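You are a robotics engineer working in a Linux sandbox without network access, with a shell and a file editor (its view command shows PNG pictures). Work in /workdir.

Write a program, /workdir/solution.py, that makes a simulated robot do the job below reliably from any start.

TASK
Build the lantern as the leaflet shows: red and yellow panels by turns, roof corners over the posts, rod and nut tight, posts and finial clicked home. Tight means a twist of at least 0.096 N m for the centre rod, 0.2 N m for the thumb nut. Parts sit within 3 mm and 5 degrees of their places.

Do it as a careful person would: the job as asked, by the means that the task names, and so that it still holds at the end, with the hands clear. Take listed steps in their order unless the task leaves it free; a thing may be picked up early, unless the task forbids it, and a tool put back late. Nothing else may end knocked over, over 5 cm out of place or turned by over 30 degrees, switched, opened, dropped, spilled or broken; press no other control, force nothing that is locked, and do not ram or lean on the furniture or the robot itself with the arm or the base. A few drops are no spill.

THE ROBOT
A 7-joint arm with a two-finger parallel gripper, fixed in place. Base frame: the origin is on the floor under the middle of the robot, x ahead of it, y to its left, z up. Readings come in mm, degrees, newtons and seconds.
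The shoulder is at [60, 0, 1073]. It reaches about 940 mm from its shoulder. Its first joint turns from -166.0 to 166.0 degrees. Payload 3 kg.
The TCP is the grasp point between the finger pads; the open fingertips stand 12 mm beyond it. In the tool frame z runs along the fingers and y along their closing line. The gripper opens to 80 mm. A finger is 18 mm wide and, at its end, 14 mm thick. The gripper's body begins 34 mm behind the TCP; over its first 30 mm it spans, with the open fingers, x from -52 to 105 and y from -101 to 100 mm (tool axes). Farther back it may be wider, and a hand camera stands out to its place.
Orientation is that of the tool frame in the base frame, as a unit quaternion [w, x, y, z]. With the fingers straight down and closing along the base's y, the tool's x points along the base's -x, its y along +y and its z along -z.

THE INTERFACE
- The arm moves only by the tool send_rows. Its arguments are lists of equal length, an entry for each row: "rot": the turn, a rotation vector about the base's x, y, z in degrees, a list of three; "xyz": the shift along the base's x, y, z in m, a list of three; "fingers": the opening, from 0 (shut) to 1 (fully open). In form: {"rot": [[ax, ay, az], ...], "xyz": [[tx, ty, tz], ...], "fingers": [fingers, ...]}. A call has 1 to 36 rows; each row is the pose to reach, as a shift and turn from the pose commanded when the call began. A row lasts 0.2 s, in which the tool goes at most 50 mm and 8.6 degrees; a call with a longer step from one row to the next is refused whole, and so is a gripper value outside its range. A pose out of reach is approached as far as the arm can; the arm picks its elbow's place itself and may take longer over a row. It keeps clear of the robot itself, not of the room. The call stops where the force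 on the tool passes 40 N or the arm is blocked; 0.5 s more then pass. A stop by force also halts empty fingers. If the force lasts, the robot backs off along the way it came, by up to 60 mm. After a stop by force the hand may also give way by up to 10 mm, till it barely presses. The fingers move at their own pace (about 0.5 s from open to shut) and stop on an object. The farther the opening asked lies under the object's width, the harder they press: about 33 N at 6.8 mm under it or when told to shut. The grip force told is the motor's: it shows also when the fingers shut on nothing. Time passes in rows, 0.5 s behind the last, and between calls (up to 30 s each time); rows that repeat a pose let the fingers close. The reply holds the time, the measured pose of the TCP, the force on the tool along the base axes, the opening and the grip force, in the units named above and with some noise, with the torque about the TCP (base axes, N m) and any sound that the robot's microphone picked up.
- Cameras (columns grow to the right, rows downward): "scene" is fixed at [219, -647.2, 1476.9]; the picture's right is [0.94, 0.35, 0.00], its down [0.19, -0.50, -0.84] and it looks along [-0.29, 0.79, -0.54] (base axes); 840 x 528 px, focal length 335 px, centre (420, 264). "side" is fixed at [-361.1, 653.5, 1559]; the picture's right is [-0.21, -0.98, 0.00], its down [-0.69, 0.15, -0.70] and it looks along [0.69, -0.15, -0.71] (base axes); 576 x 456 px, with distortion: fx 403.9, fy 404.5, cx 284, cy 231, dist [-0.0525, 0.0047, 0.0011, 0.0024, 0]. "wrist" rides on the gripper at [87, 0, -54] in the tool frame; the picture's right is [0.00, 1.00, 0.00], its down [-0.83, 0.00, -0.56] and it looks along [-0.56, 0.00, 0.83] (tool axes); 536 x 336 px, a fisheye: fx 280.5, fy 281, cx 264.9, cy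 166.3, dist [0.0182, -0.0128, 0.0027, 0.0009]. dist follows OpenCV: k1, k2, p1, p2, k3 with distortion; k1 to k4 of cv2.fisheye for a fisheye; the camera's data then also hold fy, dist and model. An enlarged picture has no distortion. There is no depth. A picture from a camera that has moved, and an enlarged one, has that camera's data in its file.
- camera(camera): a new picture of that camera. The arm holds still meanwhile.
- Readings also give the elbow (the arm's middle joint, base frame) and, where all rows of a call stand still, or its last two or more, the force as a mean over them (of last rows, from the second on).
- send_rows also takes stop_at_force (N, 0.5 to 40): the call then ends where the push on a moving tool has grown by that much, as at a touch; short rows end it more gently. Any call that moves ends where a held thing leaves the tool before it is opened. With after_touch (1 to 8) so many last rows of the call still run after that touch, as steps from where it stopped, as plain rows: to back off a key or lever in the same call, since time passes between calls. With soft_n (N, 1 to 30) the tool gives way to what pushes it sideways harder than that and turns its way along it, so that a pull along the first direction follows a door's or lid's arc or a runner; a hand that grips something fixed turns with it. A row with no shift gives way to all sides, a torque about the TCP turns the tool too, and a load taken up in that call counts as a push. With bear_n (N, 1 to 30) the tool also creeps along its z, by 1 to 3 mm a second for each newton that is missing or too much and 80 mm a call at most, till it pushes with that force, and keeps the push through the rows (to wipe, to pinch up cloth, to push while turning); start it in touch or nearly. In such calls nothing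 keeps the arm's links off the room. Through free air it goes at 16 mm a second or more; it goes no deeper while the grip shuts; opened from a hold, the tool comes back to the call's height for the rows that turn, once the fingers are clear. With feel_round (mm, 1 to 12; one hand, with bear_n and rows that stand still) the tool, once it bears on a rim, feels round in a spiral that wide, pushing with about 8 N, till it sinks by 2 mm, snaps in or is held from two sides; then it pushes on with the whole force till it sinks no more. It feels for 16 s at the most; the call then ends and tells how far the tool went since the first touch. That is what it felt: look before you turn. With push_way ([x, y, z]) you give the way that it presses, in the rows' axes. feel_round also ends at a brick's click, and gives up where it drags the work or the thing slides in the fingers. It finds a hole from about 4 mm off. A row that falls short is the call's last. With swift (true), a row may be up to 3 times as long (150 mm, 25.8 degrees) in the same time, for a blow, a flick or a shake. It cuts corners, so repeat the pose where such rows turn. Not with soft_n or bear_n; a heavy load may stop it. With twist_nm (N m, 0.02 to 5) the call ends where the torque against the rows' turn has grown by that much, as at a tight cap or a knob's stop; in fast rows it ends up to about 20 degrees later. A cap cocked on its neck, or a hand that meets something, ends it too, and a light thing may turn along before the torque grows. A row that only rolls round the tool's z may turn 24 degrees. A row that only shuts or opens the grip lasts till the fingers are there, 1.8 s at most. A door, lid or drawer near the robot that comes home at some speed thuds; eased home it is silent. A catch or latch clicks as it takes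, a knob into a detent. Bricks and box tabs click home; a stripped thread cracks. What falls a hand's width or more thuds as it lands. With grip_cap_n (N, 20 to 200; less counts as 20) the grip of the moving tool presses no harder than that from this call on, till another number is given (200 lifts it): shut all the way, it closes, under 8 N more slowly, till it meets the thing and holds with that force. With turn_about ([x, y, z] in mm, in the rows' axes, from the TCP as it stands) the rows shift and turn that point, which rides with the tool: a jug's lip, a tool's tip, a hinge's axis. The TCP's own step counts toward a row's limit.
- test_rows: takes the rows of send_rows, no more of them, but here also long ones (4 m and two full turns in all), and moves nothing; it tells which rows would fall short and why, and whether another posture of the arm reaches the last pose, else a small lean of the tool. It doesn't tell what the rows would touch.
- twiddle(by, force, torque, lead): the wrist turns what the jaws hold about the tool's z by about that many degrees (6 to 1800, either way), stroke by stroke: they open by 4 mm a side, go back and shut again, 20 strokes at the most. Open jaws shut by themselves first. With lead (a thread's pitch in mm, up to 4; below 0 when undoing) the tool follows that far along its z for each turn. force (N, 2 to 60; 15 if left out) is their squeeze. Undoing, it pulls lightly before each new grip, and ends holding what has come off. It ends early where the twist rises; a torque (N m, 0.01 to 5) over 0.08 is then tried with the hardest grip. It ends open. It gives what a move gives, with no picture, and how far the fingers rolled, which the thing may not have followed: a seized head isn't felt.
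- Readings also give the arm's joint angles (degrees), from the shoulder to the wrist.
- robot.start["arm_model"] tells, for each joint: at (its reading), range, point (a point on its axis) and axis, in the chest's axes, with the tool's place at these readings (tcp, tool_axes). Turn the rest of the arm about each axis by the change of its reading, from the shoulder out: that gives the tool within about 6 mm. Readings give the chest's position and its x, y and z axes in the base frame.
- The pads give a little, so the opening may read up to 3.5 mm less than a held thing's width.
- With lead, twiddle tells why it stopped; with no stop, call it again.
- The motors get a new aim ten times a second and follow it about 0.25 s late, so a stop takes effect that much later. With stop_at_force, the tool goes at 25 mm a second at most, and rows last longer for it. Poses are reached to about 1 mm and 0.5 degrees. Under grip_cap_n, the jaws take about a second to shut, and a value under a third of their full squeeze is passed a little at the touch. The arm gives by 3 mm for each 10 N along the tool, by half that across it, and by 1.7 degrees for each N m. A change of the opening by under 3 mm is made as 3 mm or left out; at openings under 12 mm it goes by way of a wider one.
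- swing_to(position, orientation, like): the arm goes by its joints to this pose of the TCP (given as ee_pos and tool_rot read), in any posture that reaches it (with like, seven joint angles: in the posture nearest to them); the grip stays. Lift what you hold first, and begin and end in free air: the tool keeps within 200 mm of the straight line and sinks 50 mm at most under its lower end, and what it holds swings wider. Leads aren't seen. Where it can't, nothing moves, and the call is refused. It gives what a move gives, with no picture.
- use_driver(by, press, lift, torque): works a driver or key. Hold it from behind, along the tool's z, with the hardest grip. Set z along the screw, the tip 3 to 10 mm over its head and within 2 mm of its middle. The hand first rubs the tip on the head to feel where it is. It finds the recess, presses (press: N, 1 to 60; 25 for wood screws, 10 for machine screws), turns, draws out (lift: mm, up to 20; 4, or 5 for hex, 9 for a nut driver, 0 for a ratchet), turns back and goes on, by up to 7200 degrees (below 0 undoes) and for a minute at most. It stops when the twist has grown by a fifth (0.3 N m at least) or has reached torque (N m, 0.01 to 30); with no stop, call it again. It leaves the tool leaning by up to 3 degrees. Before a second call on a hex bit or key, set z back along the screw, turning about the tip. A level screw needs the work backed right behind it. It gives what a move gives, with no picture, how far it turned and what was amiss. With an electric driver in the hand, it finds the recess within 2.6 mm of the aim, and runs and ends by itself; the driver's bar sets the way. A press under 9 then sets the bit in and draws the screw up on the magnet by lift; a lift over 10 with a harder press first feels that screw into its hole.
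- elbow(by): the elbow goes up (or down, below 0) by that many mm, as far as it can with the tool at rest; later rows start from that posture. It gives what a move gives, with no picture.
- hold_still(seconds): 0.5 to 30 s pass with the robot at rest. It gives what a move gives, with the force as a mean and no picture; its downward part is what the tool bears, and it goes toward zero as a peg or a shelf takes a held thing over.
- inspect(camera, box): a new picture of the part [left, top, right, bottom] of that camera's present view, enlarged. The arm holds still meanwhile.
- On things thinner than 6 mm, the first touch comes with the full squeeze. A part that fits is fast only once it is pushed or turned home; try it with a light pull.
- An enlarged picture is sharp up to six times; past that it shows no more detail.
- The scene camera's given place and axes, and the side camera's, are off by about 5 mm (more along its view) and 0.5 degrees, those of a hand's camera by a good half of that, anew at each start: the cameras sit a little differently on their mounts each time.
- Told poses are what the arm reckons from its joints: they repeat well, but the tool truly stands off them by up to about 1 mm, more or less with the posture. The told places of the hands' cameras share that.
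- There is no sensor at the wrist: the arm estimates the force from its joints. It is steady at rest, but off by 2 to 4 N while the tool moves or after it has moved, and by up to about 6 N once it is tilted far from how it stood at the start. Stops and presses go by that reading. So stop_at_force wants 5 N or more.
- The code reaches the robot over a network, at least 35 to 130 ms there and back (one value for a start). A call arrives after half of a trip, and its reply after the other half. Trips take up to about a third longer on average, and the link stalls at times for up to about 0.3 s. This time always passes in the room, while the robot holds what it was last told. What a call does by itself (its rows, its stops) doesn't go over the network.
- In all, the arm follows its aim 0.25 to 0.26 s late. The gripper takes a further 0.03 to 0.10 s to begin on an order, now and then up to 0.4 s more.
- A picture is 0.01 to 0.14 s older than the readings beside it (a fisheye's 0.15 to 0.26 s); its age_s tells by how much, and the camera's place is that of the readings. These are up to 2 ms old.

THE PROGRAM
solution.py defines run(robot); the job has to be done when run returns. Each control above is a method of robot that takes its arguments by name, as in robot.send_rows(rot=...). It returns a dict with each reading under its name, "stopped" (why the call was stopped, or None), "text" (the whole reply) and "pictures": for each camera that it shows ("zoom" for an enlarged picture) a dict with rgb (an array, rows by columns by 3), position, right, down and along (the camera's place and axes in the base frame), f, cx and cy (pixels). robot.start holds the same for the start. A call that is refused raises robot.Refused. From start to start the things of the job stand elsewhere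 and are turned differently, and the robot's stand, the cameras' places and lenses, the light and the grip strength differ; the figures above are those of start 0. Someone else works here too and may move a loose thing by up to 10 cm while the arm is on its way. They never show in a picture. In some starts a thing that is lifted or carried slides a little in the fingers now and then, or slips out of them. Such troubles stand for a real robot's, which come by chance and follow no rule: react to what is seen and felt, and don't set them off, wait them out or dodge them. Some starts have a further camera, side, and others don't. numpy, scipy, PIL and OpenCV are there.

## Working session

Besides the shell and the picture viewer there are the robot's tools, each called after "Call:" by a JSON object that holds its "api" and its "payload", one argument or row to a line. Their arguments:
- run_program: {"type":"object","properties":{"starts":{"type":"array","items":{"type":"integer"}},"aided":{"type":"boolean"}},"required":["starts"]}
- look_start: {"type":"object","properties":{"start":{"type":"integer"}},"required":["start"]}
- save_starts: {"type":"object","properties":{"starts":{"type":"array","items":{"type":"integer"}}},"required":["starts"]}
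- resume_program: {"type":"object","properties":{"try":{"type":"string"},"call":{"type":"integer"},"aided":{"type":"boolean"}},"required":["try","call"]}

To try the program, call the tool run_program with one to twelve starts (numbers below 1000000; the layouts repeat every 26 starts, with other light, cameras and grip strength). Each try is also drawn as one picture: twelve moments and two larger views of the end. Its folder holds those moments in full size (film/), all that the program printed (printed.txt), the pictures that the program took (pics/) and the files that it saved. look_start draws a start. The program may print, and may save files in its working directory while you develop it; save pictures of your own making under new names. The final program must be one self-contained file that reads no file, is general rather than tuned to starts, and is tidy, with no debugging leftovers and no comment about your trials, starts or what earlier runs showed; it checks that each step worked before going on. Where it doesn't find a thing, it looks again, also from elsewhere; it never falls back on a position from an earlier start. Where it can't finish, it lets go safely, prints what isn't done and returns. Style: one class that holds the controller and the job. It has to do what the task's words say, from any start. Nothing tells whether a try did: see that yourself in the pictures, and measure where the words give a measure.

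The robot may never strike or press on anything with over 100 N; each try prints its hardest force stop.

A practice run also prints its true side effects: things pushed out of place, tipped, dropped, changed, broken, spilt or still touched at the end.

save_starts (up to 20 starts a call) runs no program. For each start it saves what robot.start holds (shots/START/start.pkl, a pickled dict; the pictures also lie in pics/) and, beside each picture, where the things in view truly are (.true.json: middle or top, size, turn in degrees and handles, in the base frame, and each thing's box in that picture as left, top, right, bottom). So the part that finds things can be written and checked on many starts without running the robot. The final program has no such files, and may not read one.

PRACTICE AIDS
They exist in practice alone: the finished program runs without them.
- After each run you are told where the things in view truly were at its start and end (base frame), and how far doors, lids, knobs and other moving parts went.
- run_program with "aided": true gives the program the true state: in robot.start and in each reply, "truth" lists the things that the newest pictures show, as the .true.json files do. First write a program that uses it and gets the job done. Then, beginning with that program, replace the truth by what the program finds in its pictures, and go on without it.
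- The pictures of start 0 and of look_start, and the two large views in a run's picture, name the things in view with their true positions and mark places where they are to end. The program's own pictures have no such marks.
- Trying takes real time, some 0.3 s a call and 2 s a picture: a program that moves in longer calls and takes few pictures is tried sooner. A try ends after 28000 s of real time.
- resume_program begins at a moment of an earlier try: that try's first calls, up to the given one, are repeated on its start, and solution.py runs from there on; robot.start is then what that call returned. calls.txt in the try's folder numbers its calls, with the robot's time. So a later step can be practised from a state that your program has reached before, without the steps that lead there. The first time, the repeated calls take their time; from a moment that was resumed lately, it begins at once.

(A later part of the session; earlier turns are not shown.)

Call:
{"api": "run_program", "payload": {
  "starts": [69,70,71,72],
  "aided": true
}}

```text
start 69: the program ran to its end; ended at 3196 s after 1204 calls; force stops 0; side effects: nl roof is still touched; picture: runs/044_start69/film.png
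truly, at the start (base frame, mm): lantern base middle [413.0, 491.0, 763.0], turned 29.0 degrees; red panel middle [569.0, 392.0, 814.0], turned -135.0 degrees; yellow panel middle [675.0, 286.0, 814.0], turned -135.0 degrees; red panel middle [605.0, 357.0, 814.0], turned -135.0 degrees; yellow panel middle [711.0, 251.0, 814.0], turned -135.0 degrees; red panel middle [640.0, 322.0, 814.0], turned -135.0 degrees; yellow panel middle [746.0, 216.0, 814.0], turned -135.0 degrees; tube lamp middle [663.0, 191.0, 785.0], turned 132.0 degrees; spoked top frame middle [509.0, 240.0, 760.0], turned -45.0 degrees; lantern roof middle [165.0, 604.0, 772.0], turned -46.0 degrees; centre rod middle [106.0, 761.0, 848.0], turned 44.0 degrees; thumb nut middle [583.0, 88.0, 754.0], turned 45.0 degrees; roof finial middle [16.0, 676.0, 759.0], turned 155.0 degrees; corner post middle [161.0, 827.0, 820.0], turned 44.0 degrees; corner post middle [195.0, 791.0, 820.0], turned 44.0 degrees; corner post middle [229.0, 754.0, 820.0], turned 44.0 degrees
truly, at the end (base frame, mm): lantern base middle [413.0, 492.0, 763.0], turned 29.0 degrees; red panel middle [448.0, 550.0, 822.0], turned -31.0 degrees; yellow panel middle [480.0, 490.0, 822.0], turned -91.0 degrees; red panel middle [445.0, 433.0, 822.0], turned -151.0 degrees; yellow panel middle [381.0, 551.0, 822.0], turned -151.0 degrees; red panel middle [346.0, 494.0, 822.0], turned -92.0 degrees; yellow panel middle [378.0, 435.0, 822.0], turned 149.0 degrees; tube lamp middle [413.0, 493.0, 811.0], turned 176.0 degrees; spoked top frame middle [413.0, 492.0, 896.0], turned -32.0 degrees; lantern roof middle [412.0, 492.0, 958.0], turned 141.0 degrees; centre rod middle [413.0, 492.0, 874.0], turned 126.0 degrees; thumb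 nut middle [412.0, 492.0, 989.0], turned 141.0 degrees; roof finial middle [13.0, 673.0, 759.0], turned -138.0 degrees; corner post middle [344.0, 455.0, 828.0], turned 14.0 degrees; corner post middle [411.0, 414.0, 828.0], turned 11.0 degrees; corner post middle [346.0, 533.0, 828.0], turned 26.0 degrees
step 17 real 7017 s sim 3195.6

start 70: the program ran to its end; ended at 34 s after 16 calls; force stops 0; side effects: none; picture: runs/044_start70/film.png
truly, at the start (base frame, mm): lantern base middle [483.0, 450.0, 763.0], turned 133.0 degrees; red panel middle [587.0, 274.0, 814.0], turned -134.0 degrees; yellow panel middle [694.0, 169.0, 814.0], turned -134.0 degrees; red panel middle [623.0, 239.0, 814.0], turned -134.0 degrees; yellow panel middle [730.0, 134.0, 814.0], turned -134.0 degrees; red panel middle [658.0, 204.0, 814.0], turned -134.0 degrees; yellow panel middle [766.0, 99.0, 814.0], turned -134.0 degrees; tube lamp middle [688.0, 69.0, 785.0], turned 163.0 degrees; spoked top frame middle [528.0, 122.0, 760.0], turned -44.0 degrees; lantern roof middle [200.0, 482.0, 772.0], turned 36.0 degrees; centre rod middle [134.0, 651.0, 848.0], turned 45.0 degrees; thumb nut middle [577.0, -12.0, 754.0], turned -44.0 degrees; roof finial middle [60.0, 576.0, 764.0], turned 45.0 degrees; corner post middle [188.0, 718.0, 820.0], turned 45.0 degrees; corner post middle [223.0, 682.0, 820.0], turned 45.0 degrees; corner post middle [258.0, 647.0, 820.0], turned 45.0 degrees
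truly, at the end (base frame, mm): lantern base middle [483.0, 450.0, 763.0], turned 133.0 degrees; red panel middle [587.0, 274.0, 814.0], turned -134.0 degrees; yellow panel middle [694.0, 169.0, 814.0], turned -134.0 degrees; red panel middle [623.0, 239.0, 814.0], turned -134.0 degrees; yellow panel middle [730.0, 134.0, 814.0], turned -134.0 degrees; red panel middle [658.0, 204.0, 814.0], turned -134.0 degrees; yellow panel middle [766.0, 99.0, 814.0], turned -134.0 degrees; tube lamp middle [688.0, 69.0, 785.0], turned 163.0 degrees; spoked top frame middle [528.0, 122.0, 760.0], turned -44.0 degrees; lantern roof middle [200.0, 482.0, 772.0], turned 36.0 degrees; centre rod middle [134.0, 651.0, 848.0], turned 45.0 degrees; thumb nut middle [577.0, -12.0, 754.0], turned -44.0 degrees; roof finial middle [60.0, 576.0, 764.0], turned 45.0 degrees; corner post middle [188.0, 718.0, 820.0], turned 45.0 degrees; corner post middle [223.0, 682.0, 820.0], turned 45.0 degrees; corner post middle [258.0, 647.0, 820.0], turned 45.0 degrees
n find_base
    if s.base is None: LanternBuilder.find_base(s)
                       ~~~~~~~~~~~~~~~~~~~~~~~~^^^
  File "solution.py", line 1026, in find_base
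    return self.calibrate()
           ~~~~~~~~~~~~~~^^
  File "solution.py", line 1891, in calibrate
    LanternBuilder.calibrate(s); log('mount',p6(s.mount))
    ~~~~~~~~~~~~~~~~~~~~~~~~^^^
  File "solution.py", line 1043, in calibrate
    raise RuntimeError("the base could not be measured")
RuntimeError: the base could not be measured

step 0 real 53 s sim 34.3

start 71: the program ran to its end; ended at 2835 s after 1011 calls; force stops 0; side effects: nl pane4 on the floor; picture: runs/044_start71/film.png
truly, at the start (base frame, mm): lantern base middle [540.0, 402.0, 763.0], turned 43.0 degrees; red panel middle [711.0, 322.0, 814.0], turned -135.0 degrees; yellow panel middle [817.0, 216.0, 814.0], turned -135.0 degrees; red panel middle [746.0, 286.0, 814.0], turned -135.0 degrees; yellow panel middle [852.0, 180.0, 814.0], turned -135.0 degrees; red panel middle [781.0, 251.0, 814.0], turned -135.0 degrees; yellow panel middle [887.0, 145.0, 814.0], turned -135.0 degrees; tube lamp middle [805.0, 139.0, 785.0], turned 53.0 degrees; spoked top frame middle [651.0, 170.0, 760.0], turned -45.0 degrees; lantern roof middle [332.0, 510.0, 772.0], turned -51.0 degrees; centre rod middle [244.0, 690.0, 848.0], turned 46.0 degrees; thumb nut middle [696.0, -9.0, 754.0], turned 118.0 degrees; roof finial middle [134.0, 551.0, 756.0], turned -97.0 degrees; corner post middle [296.0, 757.0, 820.0], turned 46.0 degrees; corner post middle [332.0, 722.0, 820.0], turned 46.0 degrees; corner post middle [368.0, 687.0, 820.0], turned 46.0 degrees
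truly, at the end (base frame, mm): lantern base middle [540.0, 402.0, 763.0], turned 42.0 degrees; red panel middle [560.0, 466.0, 822.0], turned 162.0 degrees; yellow panel middle [606.0, 416.0, 822.0], turned -78.0 degrees; red panel middle [586.0, 352.0, 822.0], turned -138.0 degrees; yellow panel middle [495.0, 452.0, 822.0], turned -138.0 degrees; red panel middle [72.0, 410.0, 2.0], turned 33.0 degrees; yellow panel middle [519.0, 337.0, 822.0], turned -18.0 degrees; tube lamp middle [541.0, 401.0, 811.0], turned 65.0 degrees; spoked top frame middle [540.0, 402.0, 896.0], turned -17.0 degrees; lantern roof middle [540.0, 402.0, 925.0], turned -75.0 degrees; centre rod middle [540.0, 402.0, 875.0], turned 138.0 degrees; thumb nut middle [540.0, 402.0, 955.0], turned -119.0 degrees; roof finial middle [540.0, 402.0, 981.0], turned -121.0 degrees; corner post middle [483.0, 349.0, 828.0], turned 12.0 degrees; corner post middle [466.0, 425.0, 828.0], turned -3.0 degrees; corner post middle [557.0, 326.0, 828.0], turned 12.0 degrees
step 18 real 4610 s sim 2834.8

start 72: the program ran to its end; ended at 3783 s after 1338 calls; force stops 0; side effects: none; picture: runs/044_start72/film.png
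truly, at the start (base frame, mm): lantern base middle [730.0, -39.0, 763.0], turned -3.0 degrees; red panel middle [772.0, -224.0, 814.0], turned -179.0 degrees; yellow panel middle [774.0, -374.0, 814.0], turned -179.0 degrees; red panel middle [773.0, -274.0, 814.0], turned -179.0 degrees; yellow panel middle [775.0, -424.0, 814.0], turned -179.0 degrees; red panel middle [774.0, -324.0, 814.0], turned -179.0 degrees; yellow panel middle [776.0, -474.0, 814.0], turned -179.0 degrees; tube lamp middle [699.0, -428.0, 785.0], turned 0.0 degrees; spoked top frame middle [623.0, -291.0, 760.0], turned -89.0 degrees; lantern roof middle [647.0, 198.0, 772.0], turned -87.0 degrees; centre rod middle [703.0, 357.0, 848.0], turned 3.0 degrees; thumb nut middle [576.0, -426.0, 754.0], turned 145.0 degrees; roof finial middle [576.0, 332.0, 759.0], turned 95.0 degrees; corner post middle [787.0, 371.0, 820.0], turned 3.0 degrees; corner post middle [790.0, 322.0, 820.0], turned 3.0 degrees; corner post middle [793.0, 272.0, 820.0], turned 3.0 degrees
truly, at the end (base frame, mm): lantern base middle [729.0, -41.0, 763.0], turned -4.0 degrees; red panel middle [738.0, -78.0, 799.0], turned 71.0 degrees; yellow panel middle [790.0, -11.0, 822.0], turned -63.0 degrees; red panel middle [734.0, 26.0, 822.0], turned 176.0 degrees; yellow panel middle [725.0, -109.0, 822.0], turned -4.0 degrees; red panel middle [668.0, -71.0, 822.0], turned 116.0 degrees; yellow panel middle [673.0, -4.0, 822.0], turned 56.0 degrees; tube lamp middle [730.0, -40.0, 811.0], turned -12.0 degrees; spoked top frame middle [730.0, -41.0, 896.0], turned -64.0 degrees; lantern roof middle [729.0, -42.0, 925.0], turned -121.0 degrees; centre rod middle [729.0, -41.0, 875.0], turned 71.0 degrees; thumb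 nut middle [729.0, -41.0, 955.0], turned -156.0 degrees; roof finial middle [729.0, -41.0, 981.0], turned 92.0 degrees; corner post middle [651.0, -36.0, 828.0], turned -47.0 degrees; corner post middle [694.0, 29.0, 828.0], turned -49.0 degrees; corner post middle [686.0, -106.0, 828.0], turned -34.0 degrees
step 18 real 6259 s sim 3782.5
```

```bash
cd /workdir; ./sm2 044_start69 044_start71 044_start72 | cut -c1-330; cat runs/044_start70/log.txt | cut -c1-200
```

```text
044_start69
   2lam H SHORT#97 <does not come to rest on its seat.>
   11red H DROP 1 <NUDGE red panel> SHORT#653 <arm did not get through.> SHORT#655 1 H
   12yel H <is not where it was.> H
   17nut <TURN OVER> 1 0 H SHORT#1024 SHORT#1026 <does not get tight.> <does not get tight.> <does not get tight.> SHORT#1148 SHORT#1150 SHORT#1152 SHORT#1154 SHORT#1156 SHORT#1158 SHORT#1160 SHORT#1162 SHORT#1164 SHORT#1166 SHORT#1168 SHORT#1170 SHORT#1172 SHORT#1174 SHORT#1176 SHORT#1178 SHORT#1180 SHORT#1182 SHORT#1184 SHORT#
044_start71
   1rod H DROP H
   5pos H DROP 1 0 H
   11red H DROP <was not found.> <was not found.> <was not found.> <GAVE UP 'enough'>
   12yel H DROP H
   17nut H <FAKE TURN> <has turned with the nut.>
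   18fin H <DONE>
044_start72
   3pos H DROP 1 0 H
   8pos H LOW 0 H
   9red H DROP <NUDGE red panel> <arm finds no way to take the red p> <NUDGE red panel> <arm finds no way to take the red p> <NUDGE red panel> <arm finds no way to take the red p> <GAVE UP 'enough'>
   12yel H LOW 1 H
   13yel H DROP 1 1 <is not where it was.> 1 H
   14yel H DROP 1 H
   17nut <TURN OVER> 1 0 H <finds no thread.> <finds no thread.> <finds no thread.> <TURN OVER> 1 0 H <FAKE TURN> <has turned with the nut.>
   18fin H <DONE>
 search1 #4 base 0.66 [474.0 439.1 749.5 | 0.0 0.0 12.7] true-fit [ 9.  10.9 -9.5] tilt 0/0.0 yaw 133 9.7s
 fit2 #16 base q=0.36 seen 1.00 d [3.1 2.2 -4.9 | 0.0 0.0 0.2]  true-fit [ 5.8  8.7 -4.6] tilt 0/0.0 yaw 133
 fit3 #16 base q=0.39 seen 1.00 d [6.5 4.9 -4.2 | 0.0 0.0 0.3]  true-fit [2.5 6.  1.8] tilt 0/0.0 yaw 133
 fit4 #16 base q=0.35 seen 1.00 d [4.5 4.3 -11.7 | 0.0 0.0 0.1]  true-fit [ 4.5  6.6 -4.7] tilt 0/0.0 yaw 133
 fit5 #16 base q=0.37 seen 1.00 d [5.5 1.2 2.7 | 0.0 0.0 0.2]  true-fit [3.5 9.7 1.9] tilt 0/0.0 yaw 133
 fit6 #16 base q=0.25 seen 1.00 d [4.4 2.2 -14.4 | 0.0 0.0 -0.0]  true-fit [ 4.6  8.7 -9.1] tilt 0/0.0 yaw 133
 fit7 #16 base q=0.59 seen 1.00 d [1.9 2.3 0.5 | 0.0 0.0 -0.2]  true-fit [0.6 3.7 1.3] tilt 0/0.0 yaw 133
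!! n find_base
    if s.base is None: LanternBuilder.find_base(s)
                       ~~~~~~~~~~~~~~~~~~~~~~~~^^^
  File "solution.py", line 1026, in find_base
    return self.calibrate()
           ~~~~~~~~~~~~~~^^
  File "solution.py", line 1891, in calibrate
    LanternBuilder.calibrate(s); log('mount',p6(s.mount))
    ~~~~~~~~~~~~~~~~~~~~~~~~^^^
  File "solution.py", line 1043, in calibrate
    raise RuntimeError("the base could not be measured")
RuntimeError: the base could not be measured

== saved end call 16 real 53 s sim 34.3 {'send_rows': 21, 'camera': 2, 'inspect': 5}
```

```bash
cd /workdir && W=210 ./lg 044_start69 16 17 | grep -v " search" | head -120
```

```text
--- step 16 roof at [0 0 160.7 | 0 0 0]
 joints [54, 23, 3, 105, -2, 53, -31]
 fit136 #858 lantern q=0.88 seen 0.79 d [0.6 0.7 0.5 | 0 0 0] true-fit [-0.2 -2.1 2. ] tilt 0/0.0 yaw 29
 fit138 #862 roof q=0.95 seen 1.00 d [0.1 -0.1 -0.1 | 0.2 0.1 0] settle 0 of 0.95 0.96 true-fit [ 0.5 -1.1 2. ] tilt 0/0.2 yaw -46
 plan roof H pick [ 0. -0. 23.] 531 tests 1 0s
 fit139 #865 roof q=0.94 seen 0.88 d [-0.1 -0.2 0 | 0 0 0] true-fit [ 0.6 -0.9 2. ] tilt 0/0.3 yaw -46
 picked #869 w 29.5 g 31
 fit140 #871 lantern q=0.73 seen 0.57 d [-2.1 0.5 -0.6 | 0 0 -0.1] true-fit [ 1.9 -2.5 2.6] tilt 0/0.0 yaw 29
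 fit141 #872 roof held q=0.94 seen 0.65 d [0.6 -0.4 0 | 0 -0.1 6.8] foot [ 0.5 -0.2 0. ] first 0.88 true-fit [ 0.5 -0.3 3.1] tilt 15/14.9 yaw -102
 put [-0. 0. 11.] 527
 entered #879 gate 35.5 at [0. 0.] calls 4 32.8>32.1
 entered #891 gate 13 at [ 0.7 -0. ] calls 12 10.3>15.3 10.3>9.5
 fit142 #898 lantern q=0.86 seen 0.14 d [-0.2 0.3 0.1 | 0 0 0.1] true-fit [-0. -2.4 1.9] tilt 0/0.0 yaw 29
 fit143 #899 roof q=0.89 seen 0.94 d [0.7 0 0.1 | 0.3 -0.1 -5.2] true-fit [ 0.3 -1.3 2.1] tilt 0/0.3 yaw -92
 ROOF TURN -0.2 true -1.0
 lows 4.0>3.7 -4.5>-0.2 -0.2>-0.2
 fit144 #901 roof q=0.94 seen 0.95 d [1.0 0.2 0.4 | 0.3 -0.1 -0.3] true-fit [ 0. -1.4 1.8] tilt 0/0.3 yaw -92
--- step 17 nut at [0 0 208.7 | 0 0 0]
 joints [59, -21, 3, 135, -5, 56, 30]
!! TURN OVER
 fit146 #905 nut q=0.72 seen 0.88 d [0 0 0 | 0 0 0] settle 0 of 0.72 0.72 true-fit [-0.4 -1.1 1.9] tilt 0/0.0 yaw 45
 plan nut 1 pick [-16. 42. 20.] 621 tests 1 0.4s
 fit147 #908 nut q=0.69 seen 0.57 d [-1.0 -1.0 0 | 0 0 0] true-fit [ 0.7 -0.2 1.9] tilt 0/180.0 yaw 45
 picked #912 w 27.5 g 31
 #917 send_rows {'stop_at_force': 8}: stopped in row 4: the force on the tool changed by as much as was asked; the commanded pose now lies on the row's line, as far along as the tool got
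 put down #919 [170.0 602.6 761.6 | -120.0 38.4 95.5] [ 29. -12. 67.]
 fit151 #925 nut q=0.65 seen 0.88 d [0 0 0 | 0 0 0.3] settle 0 of 0.65 0.62 0.35 0.63 0.51 0.34 0.60 true-fit [ 0.7 -1.5 2.4] tilt 90/90.0 yaw -125
 plan nut 0 pick [-40. 20. 64.] 626 tests 1 11.7s
 fit152 #928 nut q=0.67 seen 0.61 d [0.9 -2.1 0 | 0 0 0.3] true-fit [-0.2 0.7 2.4] tilt 90/90.0 yaw -125
 picked #932 w 27.7 g 31
 #935 send_rows {'stop_at_force': 8}: stopped in row 5: the force on the tool changed by as much as was asked; the commanded pose now lies on the row's line, as far along as the tool got
 put down #937 [166.3 603.3 752.1 | -29.9 19.2 111.5] [ 9. -12. 35.]
 fit154 #941 nut q=0.67 seen 0.87 d [0 0 -0.1 | 0 0 0] settle 0 of 0.67 0.64 true-fit [ 1. -0.3 1.9] tilt 180/0.0 yaw -88
 plan nut H pick [ 0. -0. 25.] 536 tests 1 0.1s
 fit155 #944 nut q=0.70 seen 0.87 d [0.1 0.2 0 | 0 0 0] true-fit [ 0.9 -0.5 1.9] tilt 180/0.0 yaw -88
 picked #948 w 28.6 g 31
 fit156 #951 lantern q=0.85 seen 0.62 d [0.7 -0.7 -0.4 | 0 0 -0.5] true-fit [-0.7 -1.7 2.3] tilt 0/0.0 yaw 29
 fit157 #952 nut held q=0.78 seen 0.87 d [-1.0 -0.2 1.0 | 0 -2.2 0] foot [-1.6 -0.3 1. ] first 0.66 true-fit [-0.6 -0.6 3.9] tilt 165/13.0 yaw -139
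 fit158 #956 lantern q=0.82 seen 0.53 d [-0.5 0 0 | 0 0 0.1] true-fit [-0.2 -1.7 2.3] tilt 0/0.0 yaw 29
 fit159 #957 nut held q=0.78 seen 0.87 d [-0.4 0 0.3 | 0 0.3 0] foot [-0.3 -0. 0.3] first 0.76 true-fit [ 2.2 -0.5 3.8] tilt 178/0.1 yaw -1
 put [ -1. -1. 139.] 523
 entered #1009 gate 22 at [-1.4 0. ] calls 51 19.3>24.5 19.3>24.4 19.3>24.3 19.3>24.1 19.3>24.6 19.3>24.4 19.3>24.4 19.3>24.3 19.3>19.9
 fit160 #1018 lantern q=0.89 seen 0.14 d [-0.4 1.5 0 | 0 0 0.3] true-fit [ 0.2 -3.2 2.3] tilt 0/0.0 yaw 29
 fit161 #1019 roof q=0.89 seen 0.78 d [0.4 0 0.8 | 0.3 0 -5.0] true-fit [ 0.8 -2.1 1.8] tilt 0/0.3 yaw -92
 ROOF TURN 0 true -1.0
 #1023 twiddle {'by': 1800, 'force': 30, 'torque': 07, 'lead': 1.25}: fingers rolled: 960.0 / strokes: 6
 #1024 send_rows {}: out of reach, approached as far as the arm can: row 4 (row 4: joint 7 at its end (1 is at the shoulder); short by 0 mm and 6.0 degrees)
 #1025 twiddle {'by': 1800, 'force': 30, 'torque': 07, 'lead': 1.25}: fingers rolled: 880.0 / strokes: 6
 #1026 send_rows {}: out of reach, approached as far as the arm can: row 4 (row 4: joint 7 at its end (1 is at the shoulder); short by 1.0 mm and 9.0 degrees)
 #1027 twiddle {'by': 1800, 'force': 30, 'torque': 07, 'lead': 1.25}: fingers rolled: 557.0 / strokes: 6 / stopped: the twist at the wrist rose to the torque asked for
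 #1029 twiddle {'by': 150, 'force': 30, 'torque': 0.30000000000000004, 'lead': 1.25}: fingers rolled: 150.0 / strokes: 2
 #1032 twiddle {'by': 150, 'force': 30, 'torque': 0.30000000000000004, 'lead': 1.25}: fingers rolled: 150.0 / strokes: 2
 #1035 twiddle {'by': 150, 'force': 30, 'torque': 0.30000000000000004, 'lead': 1.25}: fingers rolled: 150.0 / strokes: 2
 #1038 twiddle {'by': 150, 'force': 30, 'torque': 0.26, 'lead': 1.25}: fingers rolled: 150.0 / strokes: 2
 #1041 twiddle {'by': 150, 'force': 30, 'torque': 0.26, 'lead': 1.25}: fingers rolled: 150.0 / strokes: 2
 #1044 twiddle {'by': 150, 'force': 30, 'torque': 0.22999999999999998, 'lead': 1.25}: fingers rolled: 150.0 / strokes: 2
 #1047 twiddle {'by': 150, 'force': 30, 'torque': 0.22999999999999998, 'lead': 1.25}: fingers rolled: 150.0 / strokes: 2
!! Trying again, as the nut does not get tight.
 fit162 #1050 nut q=0.50 seen 0.79 d [0 -1.3 -0.3 | 0.1 0 0] true-fit [-0.7 -0.9 2.7] tilt 180/0.1 yaw -13
 joints [40, 14, 16, 110, -4, 56, 53]
 fit163 #1053 lantern q=0.87 seen 0.14 d [0.9 -1.0 0.1 | 0 0 0.1] true-fit [-0.6 -1.2 2.2] tilt 0/0.0 yaw 29
 fit164 #1054 roof q=0.94 seen 0.80 d [-0.5 0.1 0.1 | 0.2 -0.2 -6.6] true-fit [-1.1 -1.3 2.3] tilt 0/0.3 yaw -18
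 ROOF TURN 13.4 true 13.0
 fit165 #1062 lantern q=0.88 seen 0.14 d [-0.3 -0.1 0 | 0 0 0] true-fit [-0.3 -1.1 2.2] tilt 0/0.0 yaw 29
 fit166 #1063 roof q=0.94 seen 0.80 d [-0.1 -1.2 0.1 | 0.2 -0.1 1.5] true-fit [-0.2 -0.8 2.4] tilt 0/0.3 yaw -15
 ROOF TURN 16.5 true 16.0
 fit167 #1071 lantern q=0.93 seen 0.14 d [0.2 0.2 0 | 0 0 -0.1] true-fit [-0.5 -1.3 2.2] tilt 0/0.0 yaw 29
 fit168 #1072 roof q=0.91 seen 0.80 d [-0.6 -0.9 0.3 | 0.2 -0.2 11.0] true-fit [-0.9 -1.3 2.2] tilt 0/0.3 yaw -30
 ROOF TURN 1.0 true 1.0
 #1076 twiddle {'by': 1800, 'force': 30, 'torque': 07, 'lead': 1.25}: fingers rolled: 445.0 / strokes: 9 / stopped: the twist at the wrist rose to the torque asked for
 #1078 twiddle {'by': 150, 'force': 30, 'torque': 0.30000000000000004, 'lead': 1.25}: fingers rolled: 150.0 / strokes: 2
 #1081 twiddle {'by': 150, 'force': 30, 'torque': 0.30000000000000004, 'lead': 1.25}: fingers rolled: 150.0 / strokes: 2
 #1084 twiddle {'by': 150, 'force': 30, 'torque': 0.30000000000000004, 'lead': 1.25}: fingers rolled: 150.0 / strokes: 2
 #1087 twiddle {'by': 150, 'force': 30, 'torque': 0.26, 'lead': 1.25}: fingers rolled: 150.0 / strokes: 2
 #1090 twiddle {'by': 150, 'force': 30, 'torque': 0.26, 'lead': 1.25}: fingers rolled: 150.0 / strokes: 2
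 #1093 twiddle {'by': 150, 'force': 30, 'torque': 0.22999999999999998, 'lead': 1.25}: fingers rolled: 150.0 / strokes: 2
 #1096 twiddle {'by': 150, 'force': 30, 'torque': 0.22999999999999998, 'lead': 1.25}: fingers rolled: 150.0 / strokes: 2
!! Trying again, as the nut does not get tight.
 fit169 #1099 nut q=0.64 seen 0.79 d [-0.4 0.1 -0.3 | 0.1 -0.1 0] true-fit [-0.1 -1.3 2.5] tilt 180/0.1 yaw 29
 joints [40, 14, 16, 111, -4, 56, 53]
 fit170 #1102 lantern q=0.90 seen 0.14 d [0.3 -0.2 0 | 0 0 0] true-fit [-0.8 -1.1 2.1] tilt 0/0.0 yaw 29
 fit171 #1103 roof q=0.90 seen 0.80 d [0.5 0.4 0.5 | 0.2 -0.1 -0.3] true-fit [-0.2 -1.4 1.9] tilt 0/0.3 yaw 28
 ROOF TURN -0.3 true -1.0
 #1107 twiddle {'by': 1800, 'force': 30, 'torque': 07, 'lead': 1.25}: fingers rolled: 218.0 / strokes: 4 / stopped: the twist at the wrist rose to the torque asked for
 #1109 twiddle {'by': 150, 'force': 30, 'torque': 0.30000000000000004, 'lead': 1.25}: fingers rolled: 150.0 / strokes: 2
 #1112 twiddle {'by': 150, 'force': 30, 'torque': 0.30000000000000004, 'lead': 1.25}: fingers rolled: 150.0 / strokes: 2
 #1115 twiddle {'by': 150, 'force': 30, 'torque': 0.30000000000000004, 'lead': 1.25}: fingers rolled: 150.0 / strokes: 2
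 #1118 twiddle {'by': 150, 'force': 30, 'torque': 0.26, 'lead': 1.25}: fingers rolled: 150.0 / strokes: 2
 #1121 twiddle {'by': 150, 'force': 30, 'torque': 0.26, 'lead': 1.25}: fingers rolled: 150.0 / strokes: 2
 #1124 twiddle {'by': 150, 'force': 30, 'torque': 0.22999999999999998, 'lead': 1.25}: fingers rolled: 150.0 / strokes: 2
 #1127 twiddle {'by': 150, 'force': 30, 'torque': 0.22999999999999998, 'lead': 1.25}: fingers rolled: 150.0 / strokes: 2
!! Trying again, as the nut does not get tight.
 fit172 #1130 nut q=0.52 seen 0.79 d [-0.3 -0.5 -1.6 | 0.1 0 0] true-fit [-0.5 -0.6 3.8] tilt 180/0.1 yaw -61
 joints [39, 14, 16, 110, -4, 56, 53]
 fit173 #1133 lantern q=0.86 seen 0.14 d [-0.1 0.2 0 | 0 0 0] true-fit [-0.6 -1.3 2.1] tilt 0/0.0 yaw 29
 fit174 #1134 roof q=0.94 seen 0.80 d [0.2 0 0.3 | 0.2 -0.1 9.4] true-fit [-0.8 -1.1 2.1] tilt 0/0.2 yaw -62
 ROOF TURN 29.4 true 29.0
 fit175 #1142 lantern q=0.89 seen 0.14 d [-0.3 -0.1 0 | 0 0 0] true-fit [-0.4 -1.2 2.1] tilt 0/0.0 yaw 29
 fit176 #1143 roof q=0.89 seen 0.79 d [0.3 0.4 0.2 | 0.2 -0.1 5.2] true-fit [-0.6 -0.5 2.2] tilt 0/0.2 yaw -91
 ROOF TURN 0.2 true 0
 #1147 twiddle {'by': 1800, 'force': 30, 'torque': 07, 'lead': 1.25}: fingers rolled: 472.0 / strokes: 10
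 #1148 send_rows {}: out of reach, approached as far as the arm can: row 1 (row 1: joint 7 at its end (1 is at the shoulder); short by 0 mm and 7.0 degrees)
 #1149 twiddle {'by': 1800, 'force': 30, 'torque': 07, 'lead': 1.25}: fingers rolled: 2.0 / strokes: 5 / stopped: the arm has no room for the strokes
 #1150 send_rows {}: out of reach, approached as far as the arm can: row 1 (row 1: joint 7 at its end (1 is at the shoulder); short by 0 mm and 7.0 degrees)
 #1151 twiddle {'by': 1800, 'force': 30, 'torque': 07, 'lead': 1.25}: fingers rolled: 2.0 / strokes: 5 / stopped: the arm has no room for the strokes
 #1152 send_rows {}: out of reach, approached as far as the arm can: row 1 (row 1: joint 7 at its end (1 is at the shoulder); short by 0 mm and 7.0 degrees)
 #1153 twiddle {'by': 1800, 'force': 30, 'torque': 07, 'lead': 1.25}: fingers rolled: 2.0 / strokes: 5 / stopped: the arm has no room for the strokes
 #1154 send_rows {}: out of reach, approached as far as the arm can: row 1 (row 1: joint 7 at its end (1 is at the shoulder); short by 0 mm and 7.0 degrees)
 #1155 twiddle {'by': 1800, 'force': 30, 'torque': 07, 'lead': 1.25}: fingers rolled: 2.0 / strokes: 5 / stopped: the arm has no room for the strokes
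 #1156 send_rows {}: out of reach, approached as far as the arm can: row 1 (row 1: joint 7 at its end (1 is at the shoulder); short by 0 mm and 7.0 degrees)
 #1157 twiddle {'by': 1800, 'force': 30, 'torque': 07, 'lead': 1.25}: fingers rolled: 2.0 / strokes: 5 / stopped: the arm has no room for the strokes
 #1158 send_rows {}: out of reach, approached as far as the arm can: row 1 (row 1: joint 7 at its end (1 is at the shoulder); short by 0 mm and 7.0 degrees)
 #1159 twiddle {'by': 1800, 'force': 30, 'torque': 07, 'lead': 1.25}: fingers rolled: 2.0 / strokes: 5 / stopped: the arm has no room for the strokes
 #1160 send_rows {}: out of reach, approached as far as the arm can: row 1 (row 1: joint 7 at its end (1 is at the shoulder); short by 0 mm and 7.0 degrees)
 #1161 twiddle {'by': 1800, 'force': 30, 'torque': 07, 'lead': 1.25}: fingers rolled: 2.0 / strokes: 5 / stopped: the arm has no room for the strokes
 #1162 send_rows {}: out of reach, approached as far as the arm can: row 1 (row 1: joint 7 at its end (1 is at the shoulder); short by 0 mm and 7.0 degrees)
 #1163 twiddle {'by': 1800, 'force': 30, 'torque': 07, 'lead': 1.25}: fingers rolled: 2.0 / strokes: 5 / stopped: the arm has no room for the strokes
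 #1164 send_rows {}: out of reach, approached as far as the arm can: row 1 (row 1: joint 7 at its end (1 is at the shoulder); short by 0 mm and 7.0 degrees)
 #1165 twiddle {'by': 1800, 'force': 30, 'torque': 07, 'lead': 1.25}: fingers rolled: 2.0 / strokes: 5 / stopped: the arm has no room for the strokes
 #1166 send_rows {}: out of reach, approached as far as the arm can: row 1 (row 1: joint 7 at its end (1 is at the shoulder); short by 0 mm and 7.0 degrees)
```

```bash
cd /workdir && tail -12 runs/044_start69/log.txt | cut -c1-220; awk '$1>=1008 && $1<=1032' runs/044_start69/trace.txt | cut -c1-170; tail -8 runs/044_start69/trace.txt | cut -c1-170
```

```text
   #1196 send_rows {}: out of reach, approached as far as the arm can: row 1 (row 1: joint 7 at its end (1 is at the shoulder); short by 0.0 mm and 7.0 degrees)
   #1197 twiddle {'by': 150, 'force': 30, 'torque': 0.26, 'lead': 1.25}: fingers rolled: 3.0 / strokes: 3 / stopped: the arm has no room for the strokes
   #1198 send_rows {}: out of reach, approached as far as the arm can: row 1 (row 1: joint 7 at its end (1 is at the shoulder); short by 0.0 mm and 7.0 degrees)
   #1199 twiddle {'by': 150, 'force': 30, 'torque': 0.22999999999999998, 'lead': 1.25}: fingers rolled: 3.0 / strokes: 3 / stopped: the arm has no room for the strokes
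   #1200 send_rows {}: out of reach, approached as far as the arm can: row 1 (row 1: joint 7 at its end (1 is at the shoulder); short by 0.0 mm and 7.0 degrees)
   #1201 twiddle {'by': 150, 'force': 30, 'torque': 0.22999999999999998, 'lead': 1.25}: fingers rolled: 3.0 / strokes: 3 / stopped: the arm has no room for the strokes
!! Trying again, as the nut does not get tight.
   #1203 send_rows {}: stopped in row 3: the held thing left the tool; the commanded pose is now the measured one
 fit177 #1204 nut q=0.73 seen 0.76 d [-0.2 0.5 -1.5 | -0.0 0.0 -0.0]  true-fit [-1.2 -1.7 37.6] tilt 180/0.0 yaw 141
!! GAVE UP nut 'enough'
!! DONE
== saved end call 1204 real 7017 s sim 3195.6 {'send_rows': 1905, 'camera': 11, 'inspect': 144, 'swing_to': 6, 'test_rows': 247, 'twiddle': 4183}
1008 send_rows t1762.5 [414.0, 492.8, 990.8] w27.5 g31 F[-0.2, -1.5, -1.0] J[67, 14, -13, 112, 3, 52, -140] 
1009 send_rows t1764.2 [413.2, 492.2, 982.2] w27.5 g31 F[-0.1, -0.8, -0.2] J[67, 15, -13, 113, 3, 51, -140] 
1010 send_rows t1765.4 [413.3, 492.5, 973.9] w27.5 g31 F[-0.8, -1.3, 0.8] J[67, 16, -13, 114, 3, 50, -140] {'stop_at_force': 12}
1011 send_rows t1767.0 [413.1, 492.4, 967.0] w27.5 g31 F[-0.9, -0.8, 0.8] J[67, 16, -13, 114, 4, 49, -140] 
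1012 send_rows t1771.8 [411.6, 491.5, 966.8] w27.5 g31 F[4.1, 0.5, -1.3] J[87, 20, -35, 112, 14, 54, 11] 
1013 send_rows t1774.3 [412.2, 492.1, 966.9] w27.5 g31 F[3.1, -3.2, 0.0] J[96, 22, -45, 112, 22, 53, 86] 
1014 send_rows t1775.3 [412.1, 492.1, 967.0] w27.5 g31 F[2.6, -2.8, -1.5] J[96, 22, -45, 112, 22, 53, 86] 
1015 send_rows t1776.8 [411.2, 493.2, 968.1] w39.4 g0 F[-0.1, -1.4, 0.3] J[96, 22, -45, 112, 22, 54, 86] 
1016 send_rows t1778.4 [410.5, 493.4, 1017.6] w39.4 g0 F[-0.2, -1.3, -1.4] J[99, 18, -49, 110, 18, 59, 88] 
1017 send_rows t1781.8 [293.3, 410.3, 1081.1] w39.4 g0 F[-1.0, -1.7, -0.5] J[106, -25, -42, 139, -29, 53, 49] 
1020 send_rows t1788.2 [413.1, 494.3, 1012.3] w39.4 g0 F[-0.8, -2.4, -0.4] J[104, 22, -54, 110, 21, 59, -114] 
1021 send_rows t1789.1 [413.1, 494.2, 1012.4] w39.4 g0 F[-0.5, -2.5, -0.4] J[104, 22, -54, 110, 21, 59, -114] 
1022 send_rows t1790.9 [413.2, 494.3, 966.9] w39.4 g0 F[-0.8, -1.4, 0.5] J[101, 25, -50, 112, 24, 54, -116] 
1023 twiddle t1850.0 [411.6, 492.1, 963.6] w45.3 g0 F[-0.3, -1.5, 0.3] J[110, 32, -62, 112, 34, 57, 119] {'by': 1800, 'force': 30, 'torque': 0.07, 'lead': 1.25}
1024 send_rows t1851.7 [411.8, 493.2, 963.7] w39.4 g0 F[0.6, -1.0, 0.4] J[119, 93, -104, 107, 89, 104, 119] 
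1025 twiddle t1915.8 [412.6, 491.8, 959.6] w42.0 g0 F[-0.3, -0.3, 0.3] J[112, 34, -64, 112, 37, 58, 119] {'by': 1800, 'force': 30, 'torque': 0.07, 'lead': 1.25}
1026 send_rows t1917.3 [411.5, 493.4, 960.0] w39.2 g0 F[-1.1, -1.5, 1.8] J[119, 92, -103, 107, 88, 102, 119] 
1027 twiddle t1973.3 [412.3, 490.2, 957.3] w43.1 g0 F[0.0, -1.1, -0.8] J[101, 25, -50, 113, 24, 52, -13] {'by': 1800, 'force': 30, 'torque': 0.07, 'lead': 1.25}
1028 send_rows t1977.0 [412.9, 494.6, 960.0] w39.2 g0 F[-1.7, -0.8, -0.2] J[84, 20, -32, 112, 14, 51, -109] 
1029 twiddle t1985.0 [411.8, 493.3, 958.9] w45.1 g0 F[-0.2, -0.2, -0.5] J[74, 18, -21, 113, 9, 50, 44] {'by': 150, 'force': 30, 'torque': 0.30000000000000004, 'lead': 1.2
1030 send_rows t1989.8 [412.8, 493.7, 960.2] w39.2 g0 F[-1.0, 0.0, -0.1] J[56, 17, -2, 113, 0, 50, -94] 
1031 send_rows t1990.8 [412.9, 493.6, 960.2] w39.2 g0 F[-0.9, 0.1, 0.8] J[55, 17, -1, 113, 0, 50, -100] 
1032 twiddle t1998.8 [413.1, 491.8, 960.1] w45.1 g0 F[0.0, -0.9, -0.4] J[56, 17, -2, 114, 1, 50, 50] {'by': 150, 'force': 30, 'torque': 0.30000000000000004, 'lead': 1.25}
1196 send_rows t3126.8 [413.6, 490.2, 956.7] w39.2 g0 F[-1.6, -0.9, 0.9] J[121, 78, -94, 108, 78, 90, 120] 
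1197 twiddle t3148.8 [413.6, 490.2, 956.7] w29.0 g32 F[-1.7, -0.7, 1.1] J[121, 78, -94, 108, 78, 90, 120] {'by': 150, 'force': 30, 'torque': 0.26, 'lead': 1.25}
1198 send_rows t3150.0 [413.6, 490.2, 956.7] w39.2 g0 F[-1.6, -0.8, 1.0] J[121, 78, -94, 108, 78, 90, 120] 
1199 twiddle t3170.8 [413.6, 490.2, 956.7] w29.0 g31 F[-1.6, -0.8, 0.9] J[121, 78, -94, 108, 78, 90, 120] {'by': 150, 'force': 30, 'torque': 0.22999999999999998, 'lead': 
1200 send_rows t3172.1 [413.6, 490.2, 956.7] w39.2 g0 F[-1.6, -0.7, 1.0] J[121, 78, -94, 108, 78, 90, 120] 
1201 twiddle t3193.2 [413.6, 490.2, 956.7] w29.0 g31 F[-1.3, -1.0, 1.0] J[121, 78, -94, 108, 78, 90, 120] {'by': 150, 'force': 30, 'torque': 0.22999999999999998, 'lead': 
1202 send_rows t3194.6 [413.6, 490.2, 956.7] w29.5 g9 F[-1.5, -0.9, 0.8] J[121, 78, -94, 108, 78, 90, 120] 
1203 send_rows t3195.6 [413.9, 489.7, 990.5] w29.0 g30 F[-0.4, -1.6, -1.5] J[118, 91, -106, 106, 87, 106, 119] 
```

```bash
cd /workdir && W=200 ./lg 044_start72 17 | grep -v " search\| fit" | head -70; W=200 ./lg 044_start71 17 | grep -v " search\| fit" 
```

```text
--- step 17 nut at [0 0 208.7 | 0 0 0]
 joints [109, 28, -115, 123, 26, 60, 6] UNWOUND [2, -32, 0, 136, 0, 71, 0]
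!! TURN OVER
 plan nut 1 pick [-42. 16. 69.] 666 tests 1 0.4s
 picked #1017 w 27.4 g 38
 #1022 send_rows {'stop_at_force': 8}: stopped in row 5: the force on the tool changed by as much as was asked; the commanded pose now lies on the row's line, as far along as the tool got
 put down #1024 [644.2 192.7 763.8 | -50.4 93.5 40.1] [ 21. -24. 40.]
 plan nut 0 pick [-28. 36. 38.] 681 tests 1 11.8s
 picked #1037 w 27.4 g 38
 #1040 send_rows {'stop_at_force': 8}: stopped in row 6: the force on the tool changed by as much as was asked; the commanded pose now lies on the row's line, as far along as the tool got
 put down #1042 [645.8 195.1 754.3 | -14.8 27.5 55.3] [ 9. -12. 39.]
 plan nut H pick [-2. 0. 26.] 541 tests 1 0.1s
 picked #1053 w 28.6 g 38
 put [ -2. -2. 135.] 586
 entered #1069 gate 22 at [0.7 0. ] calls 6 19.3>23.4 19.3>19.3
!! Trying again, as the nut finds no thread.
 joints [-13, 24, 12, 95, -8, 59, -130]
 put [ -7. -6. 135.] 567
 entered #1133 gate 22 at [-1.4 -0. ] calls 49 19.3>25.0 19.3>25.0 19.3>25.0 19.3>24.9 19.3>24.9 19.3>24.9 19.3>24.9 19.3>25.0 19.3>18.2
!! Trying again, as the nut finds no thread.
 joints [-11, 22, 10, 101, -14, 52, -125]
 put [ -7. -6. 135.] 567
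 entered #1165 gate 22 at [-0.7 0. ] calls 15 19.3>25.3 19.3>25.2 19.3>17.6
!! Trying again, as the nut finds no thread.
 #1178 send_rows {'stop_at_force': 8}: stopped in row 4: the force on the tool changed by as much as was asked; the commanded pose now lies on the row's line, as far along as the tool got
 put down #1180 [646.2 195.4 747.7 | -2.0 0.3 45.0] [-6. 8. 26.]
 joints [14, 33, 6, 103, -11, 53, -17]
!! TURN OVER
 plan nut 1 pick [-30. 34. 41.] 673 tests 1 0.7s
 picked #1195 w 28.8 g 38
 #1199 send_rows {'stop_at_force': 8}: stopped in row 4: the force on the tool changed by as much as was asked; the commanded pose now lies on the row's line, as far along as the tool got
 put down #1201 [644.2 192.7 763.8 | -50.4 93.5 40.1] [ 20. -24. 39.]
 plan nut 0 pick [-20. 29. 39.] 652 tests 1 19.9s
 picked #1214 w 27.4 g 38
 #1217 send_rows {'stop_at_force': 8}: stopped in row 5: the force on the tool changed by as much as was asked; the commanded pose now lies on the row's line, as far along as the tool got
 put down #1219 [645.8 195.1 754.3 | -14.8 27.5 55.3] [ 16. -20. 39.]
 plan nut H pick [ 0. -0. 26.] 540 tests 1 0.2s
 picked #1232 w 28.3 g 38
 put [ -1. -1. 135.] 588
 entered #1245 gate 22 at [0. 0.] calls 3 19.3>18.6
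 ROOF TURN 0.2 true 0
 #1258 twiddle {'by': 1800, 'force': 30, 'torque': 07, 'lead': 1.25}: fingers rolled: 930.0 / strokes: 6
 #1261 twiddle {'by': 1800, 'force': 30, 'torque': 07, 'lead': 1.25}: fingers rolled: 630.0 / strokes: 8
 #1263 twiddle {'by': 1800, 'force': 30, 'torque': 07, 'lead': 1.25}: fingers rolled: 317.0 / strokes: 4 / stopped: the twist at the wrist rose to the torque asked for
 #1265 twiddle {'by': 150, 'force': 30, 'torque': 0.30000000000000004, 'lead': 1.25}: fingers rolled: 65.0 / strokes: 2 / stopped: the twist at the wrist rose to the torque asked for
 #1267 twiddle {'by': 150, 'force': 30, 'torque': 0.30000000000000004, 'lead': 1.25}: fingers rolled: 1.0 / strokes: 2 / stopped: the twist at the wrist rose to the torque asked for
 lows 10.5>10.5 4.0>7.3
!! FAKE TURN
 ROOF TURN 0.2 true 1.0
!! Trying again, as the roof has turned with the nut.
 joints [-42, 33, 48, 93, -26, 66, -165] UNWOUND [-4, -32, 0, 136, 0, 70, 0]
 ROOF TURN 0.2 true 0
 ROOF TURN 2.4 true 2.0
 #1300 twiddle {'by': 1800, 'force': 30, 'torque': 07, 'lead': 1.25}: fingers rolled: 169.0 / strokes: 5 / stopped: the twist at the wrist rose to the torque asked for
 #1303 twiddle {'by': 150, 'force': 30, 'torque': 0.30000000000000004, 'lead': 1.25}: fingers rolled: 65.0 / strokes: 2 / stopped: the twist at the wrist rose to the torque asked for
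 #1305 twiddle {'by': 150, 'force': 30, 'torque': 0.30000000000000004, 'lead': 1.25}: fingers rolled: 1.0 / strokes: 2 / stopped: the twist at the wrist rose to the torque asked for
 lows
 ROOF TURN 2.2 true 3.0
--- step 17 nut at [0 0 208.7 | 0 0 0]
 joints [27, -18, 18, 131, 1, 56, 25]
 plan nut H pick [ 0. -0. 16.] 558 tests 1 0.1s
 picked #855 w 28.6 g 32
 put [ -1. -1. 138.] 545
 entered #904 gate 22 at [ 0.3 -0.5] calls 40 19.3>25.3 19.3>25.2 19.3>25.1 19.3>25.1 19.3>25.0 19.3>24.8 19.3>18.1
 ROOF TURN 0 true 0
 #918 twiddle {'by': 1800, 'force': 30, 'torque': 07, 'lead': 1.25}: fingers rolled: 930.0 / strokes: 6
 #921 twiddle {'by': 1800, 'force': 30, 'torque': 07, 'lead': 1.25}: fingers rolled: 442.0 / strokes: 9
 #923 twiddle {'by': 1800, 'force': 30, 'torque': 07, 'lead': 1.25}: fingers rolled: 512.0 / strokes: 5 / stopped: the twist at the wrist rose to the torque asked for
 #925 twiddle {'by': 150, 'force': 30, 'torque': 0.30000000000000004, 'lead': 1.25}: fingers rolled: 37.0 / strokes: 2 / stopped: the twist at the wrist rose to the torque asked for
 #927 twiddle {'by': 150, 'force': 30, 'torque': 0.30000000000000004, 'lead': 1.25}: fingers rolled: 1.0 / strokes: 2 / stopped: the twist at the wrist rose to the torque asked for
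 lows 10.5>9.8 4.0>7.5
!! FAKE TURN
 ROOF TURN -0.1 true 0
!! Trying again, as the roof has turned with the nut.
 joints [-22, 44, 76, 102, -45, 72, -152] UNWOUND [39, -32, 1, 137, 1, 70, -1]
 ROOF TURN -0.3 true -1.0
 ROOF TURN -3.8 true -4.0
 ROOF TURN 2.5 true 2.0
 #971 twiddle {'by': 1800, 'force': 30, 'torque': 07, 'lead': 1.25}: fingers rolled: 199.0 / strokes: 3 / stopped: the twist at the wrist rose to the torque asked for
 #974 twiddle {'by': 150, 'force': 30, 'torque': 0.30000000000000004, 'lead': 1.25}: fingers rolled: 47.0 / strokes: 2 / stopped: the twist at the wrist rose to the torque asked for
 #976 twiddle {'by': 150, 'force': 30, 'torque': 0.30000000000000004, 'lead': 1.25}: fingers rolled: 2.0 / strokes: 2 / stopped: the twist at the wrist rose to the torque asked for
 lows
 ROOF TURN 2.6 true 3.0
```

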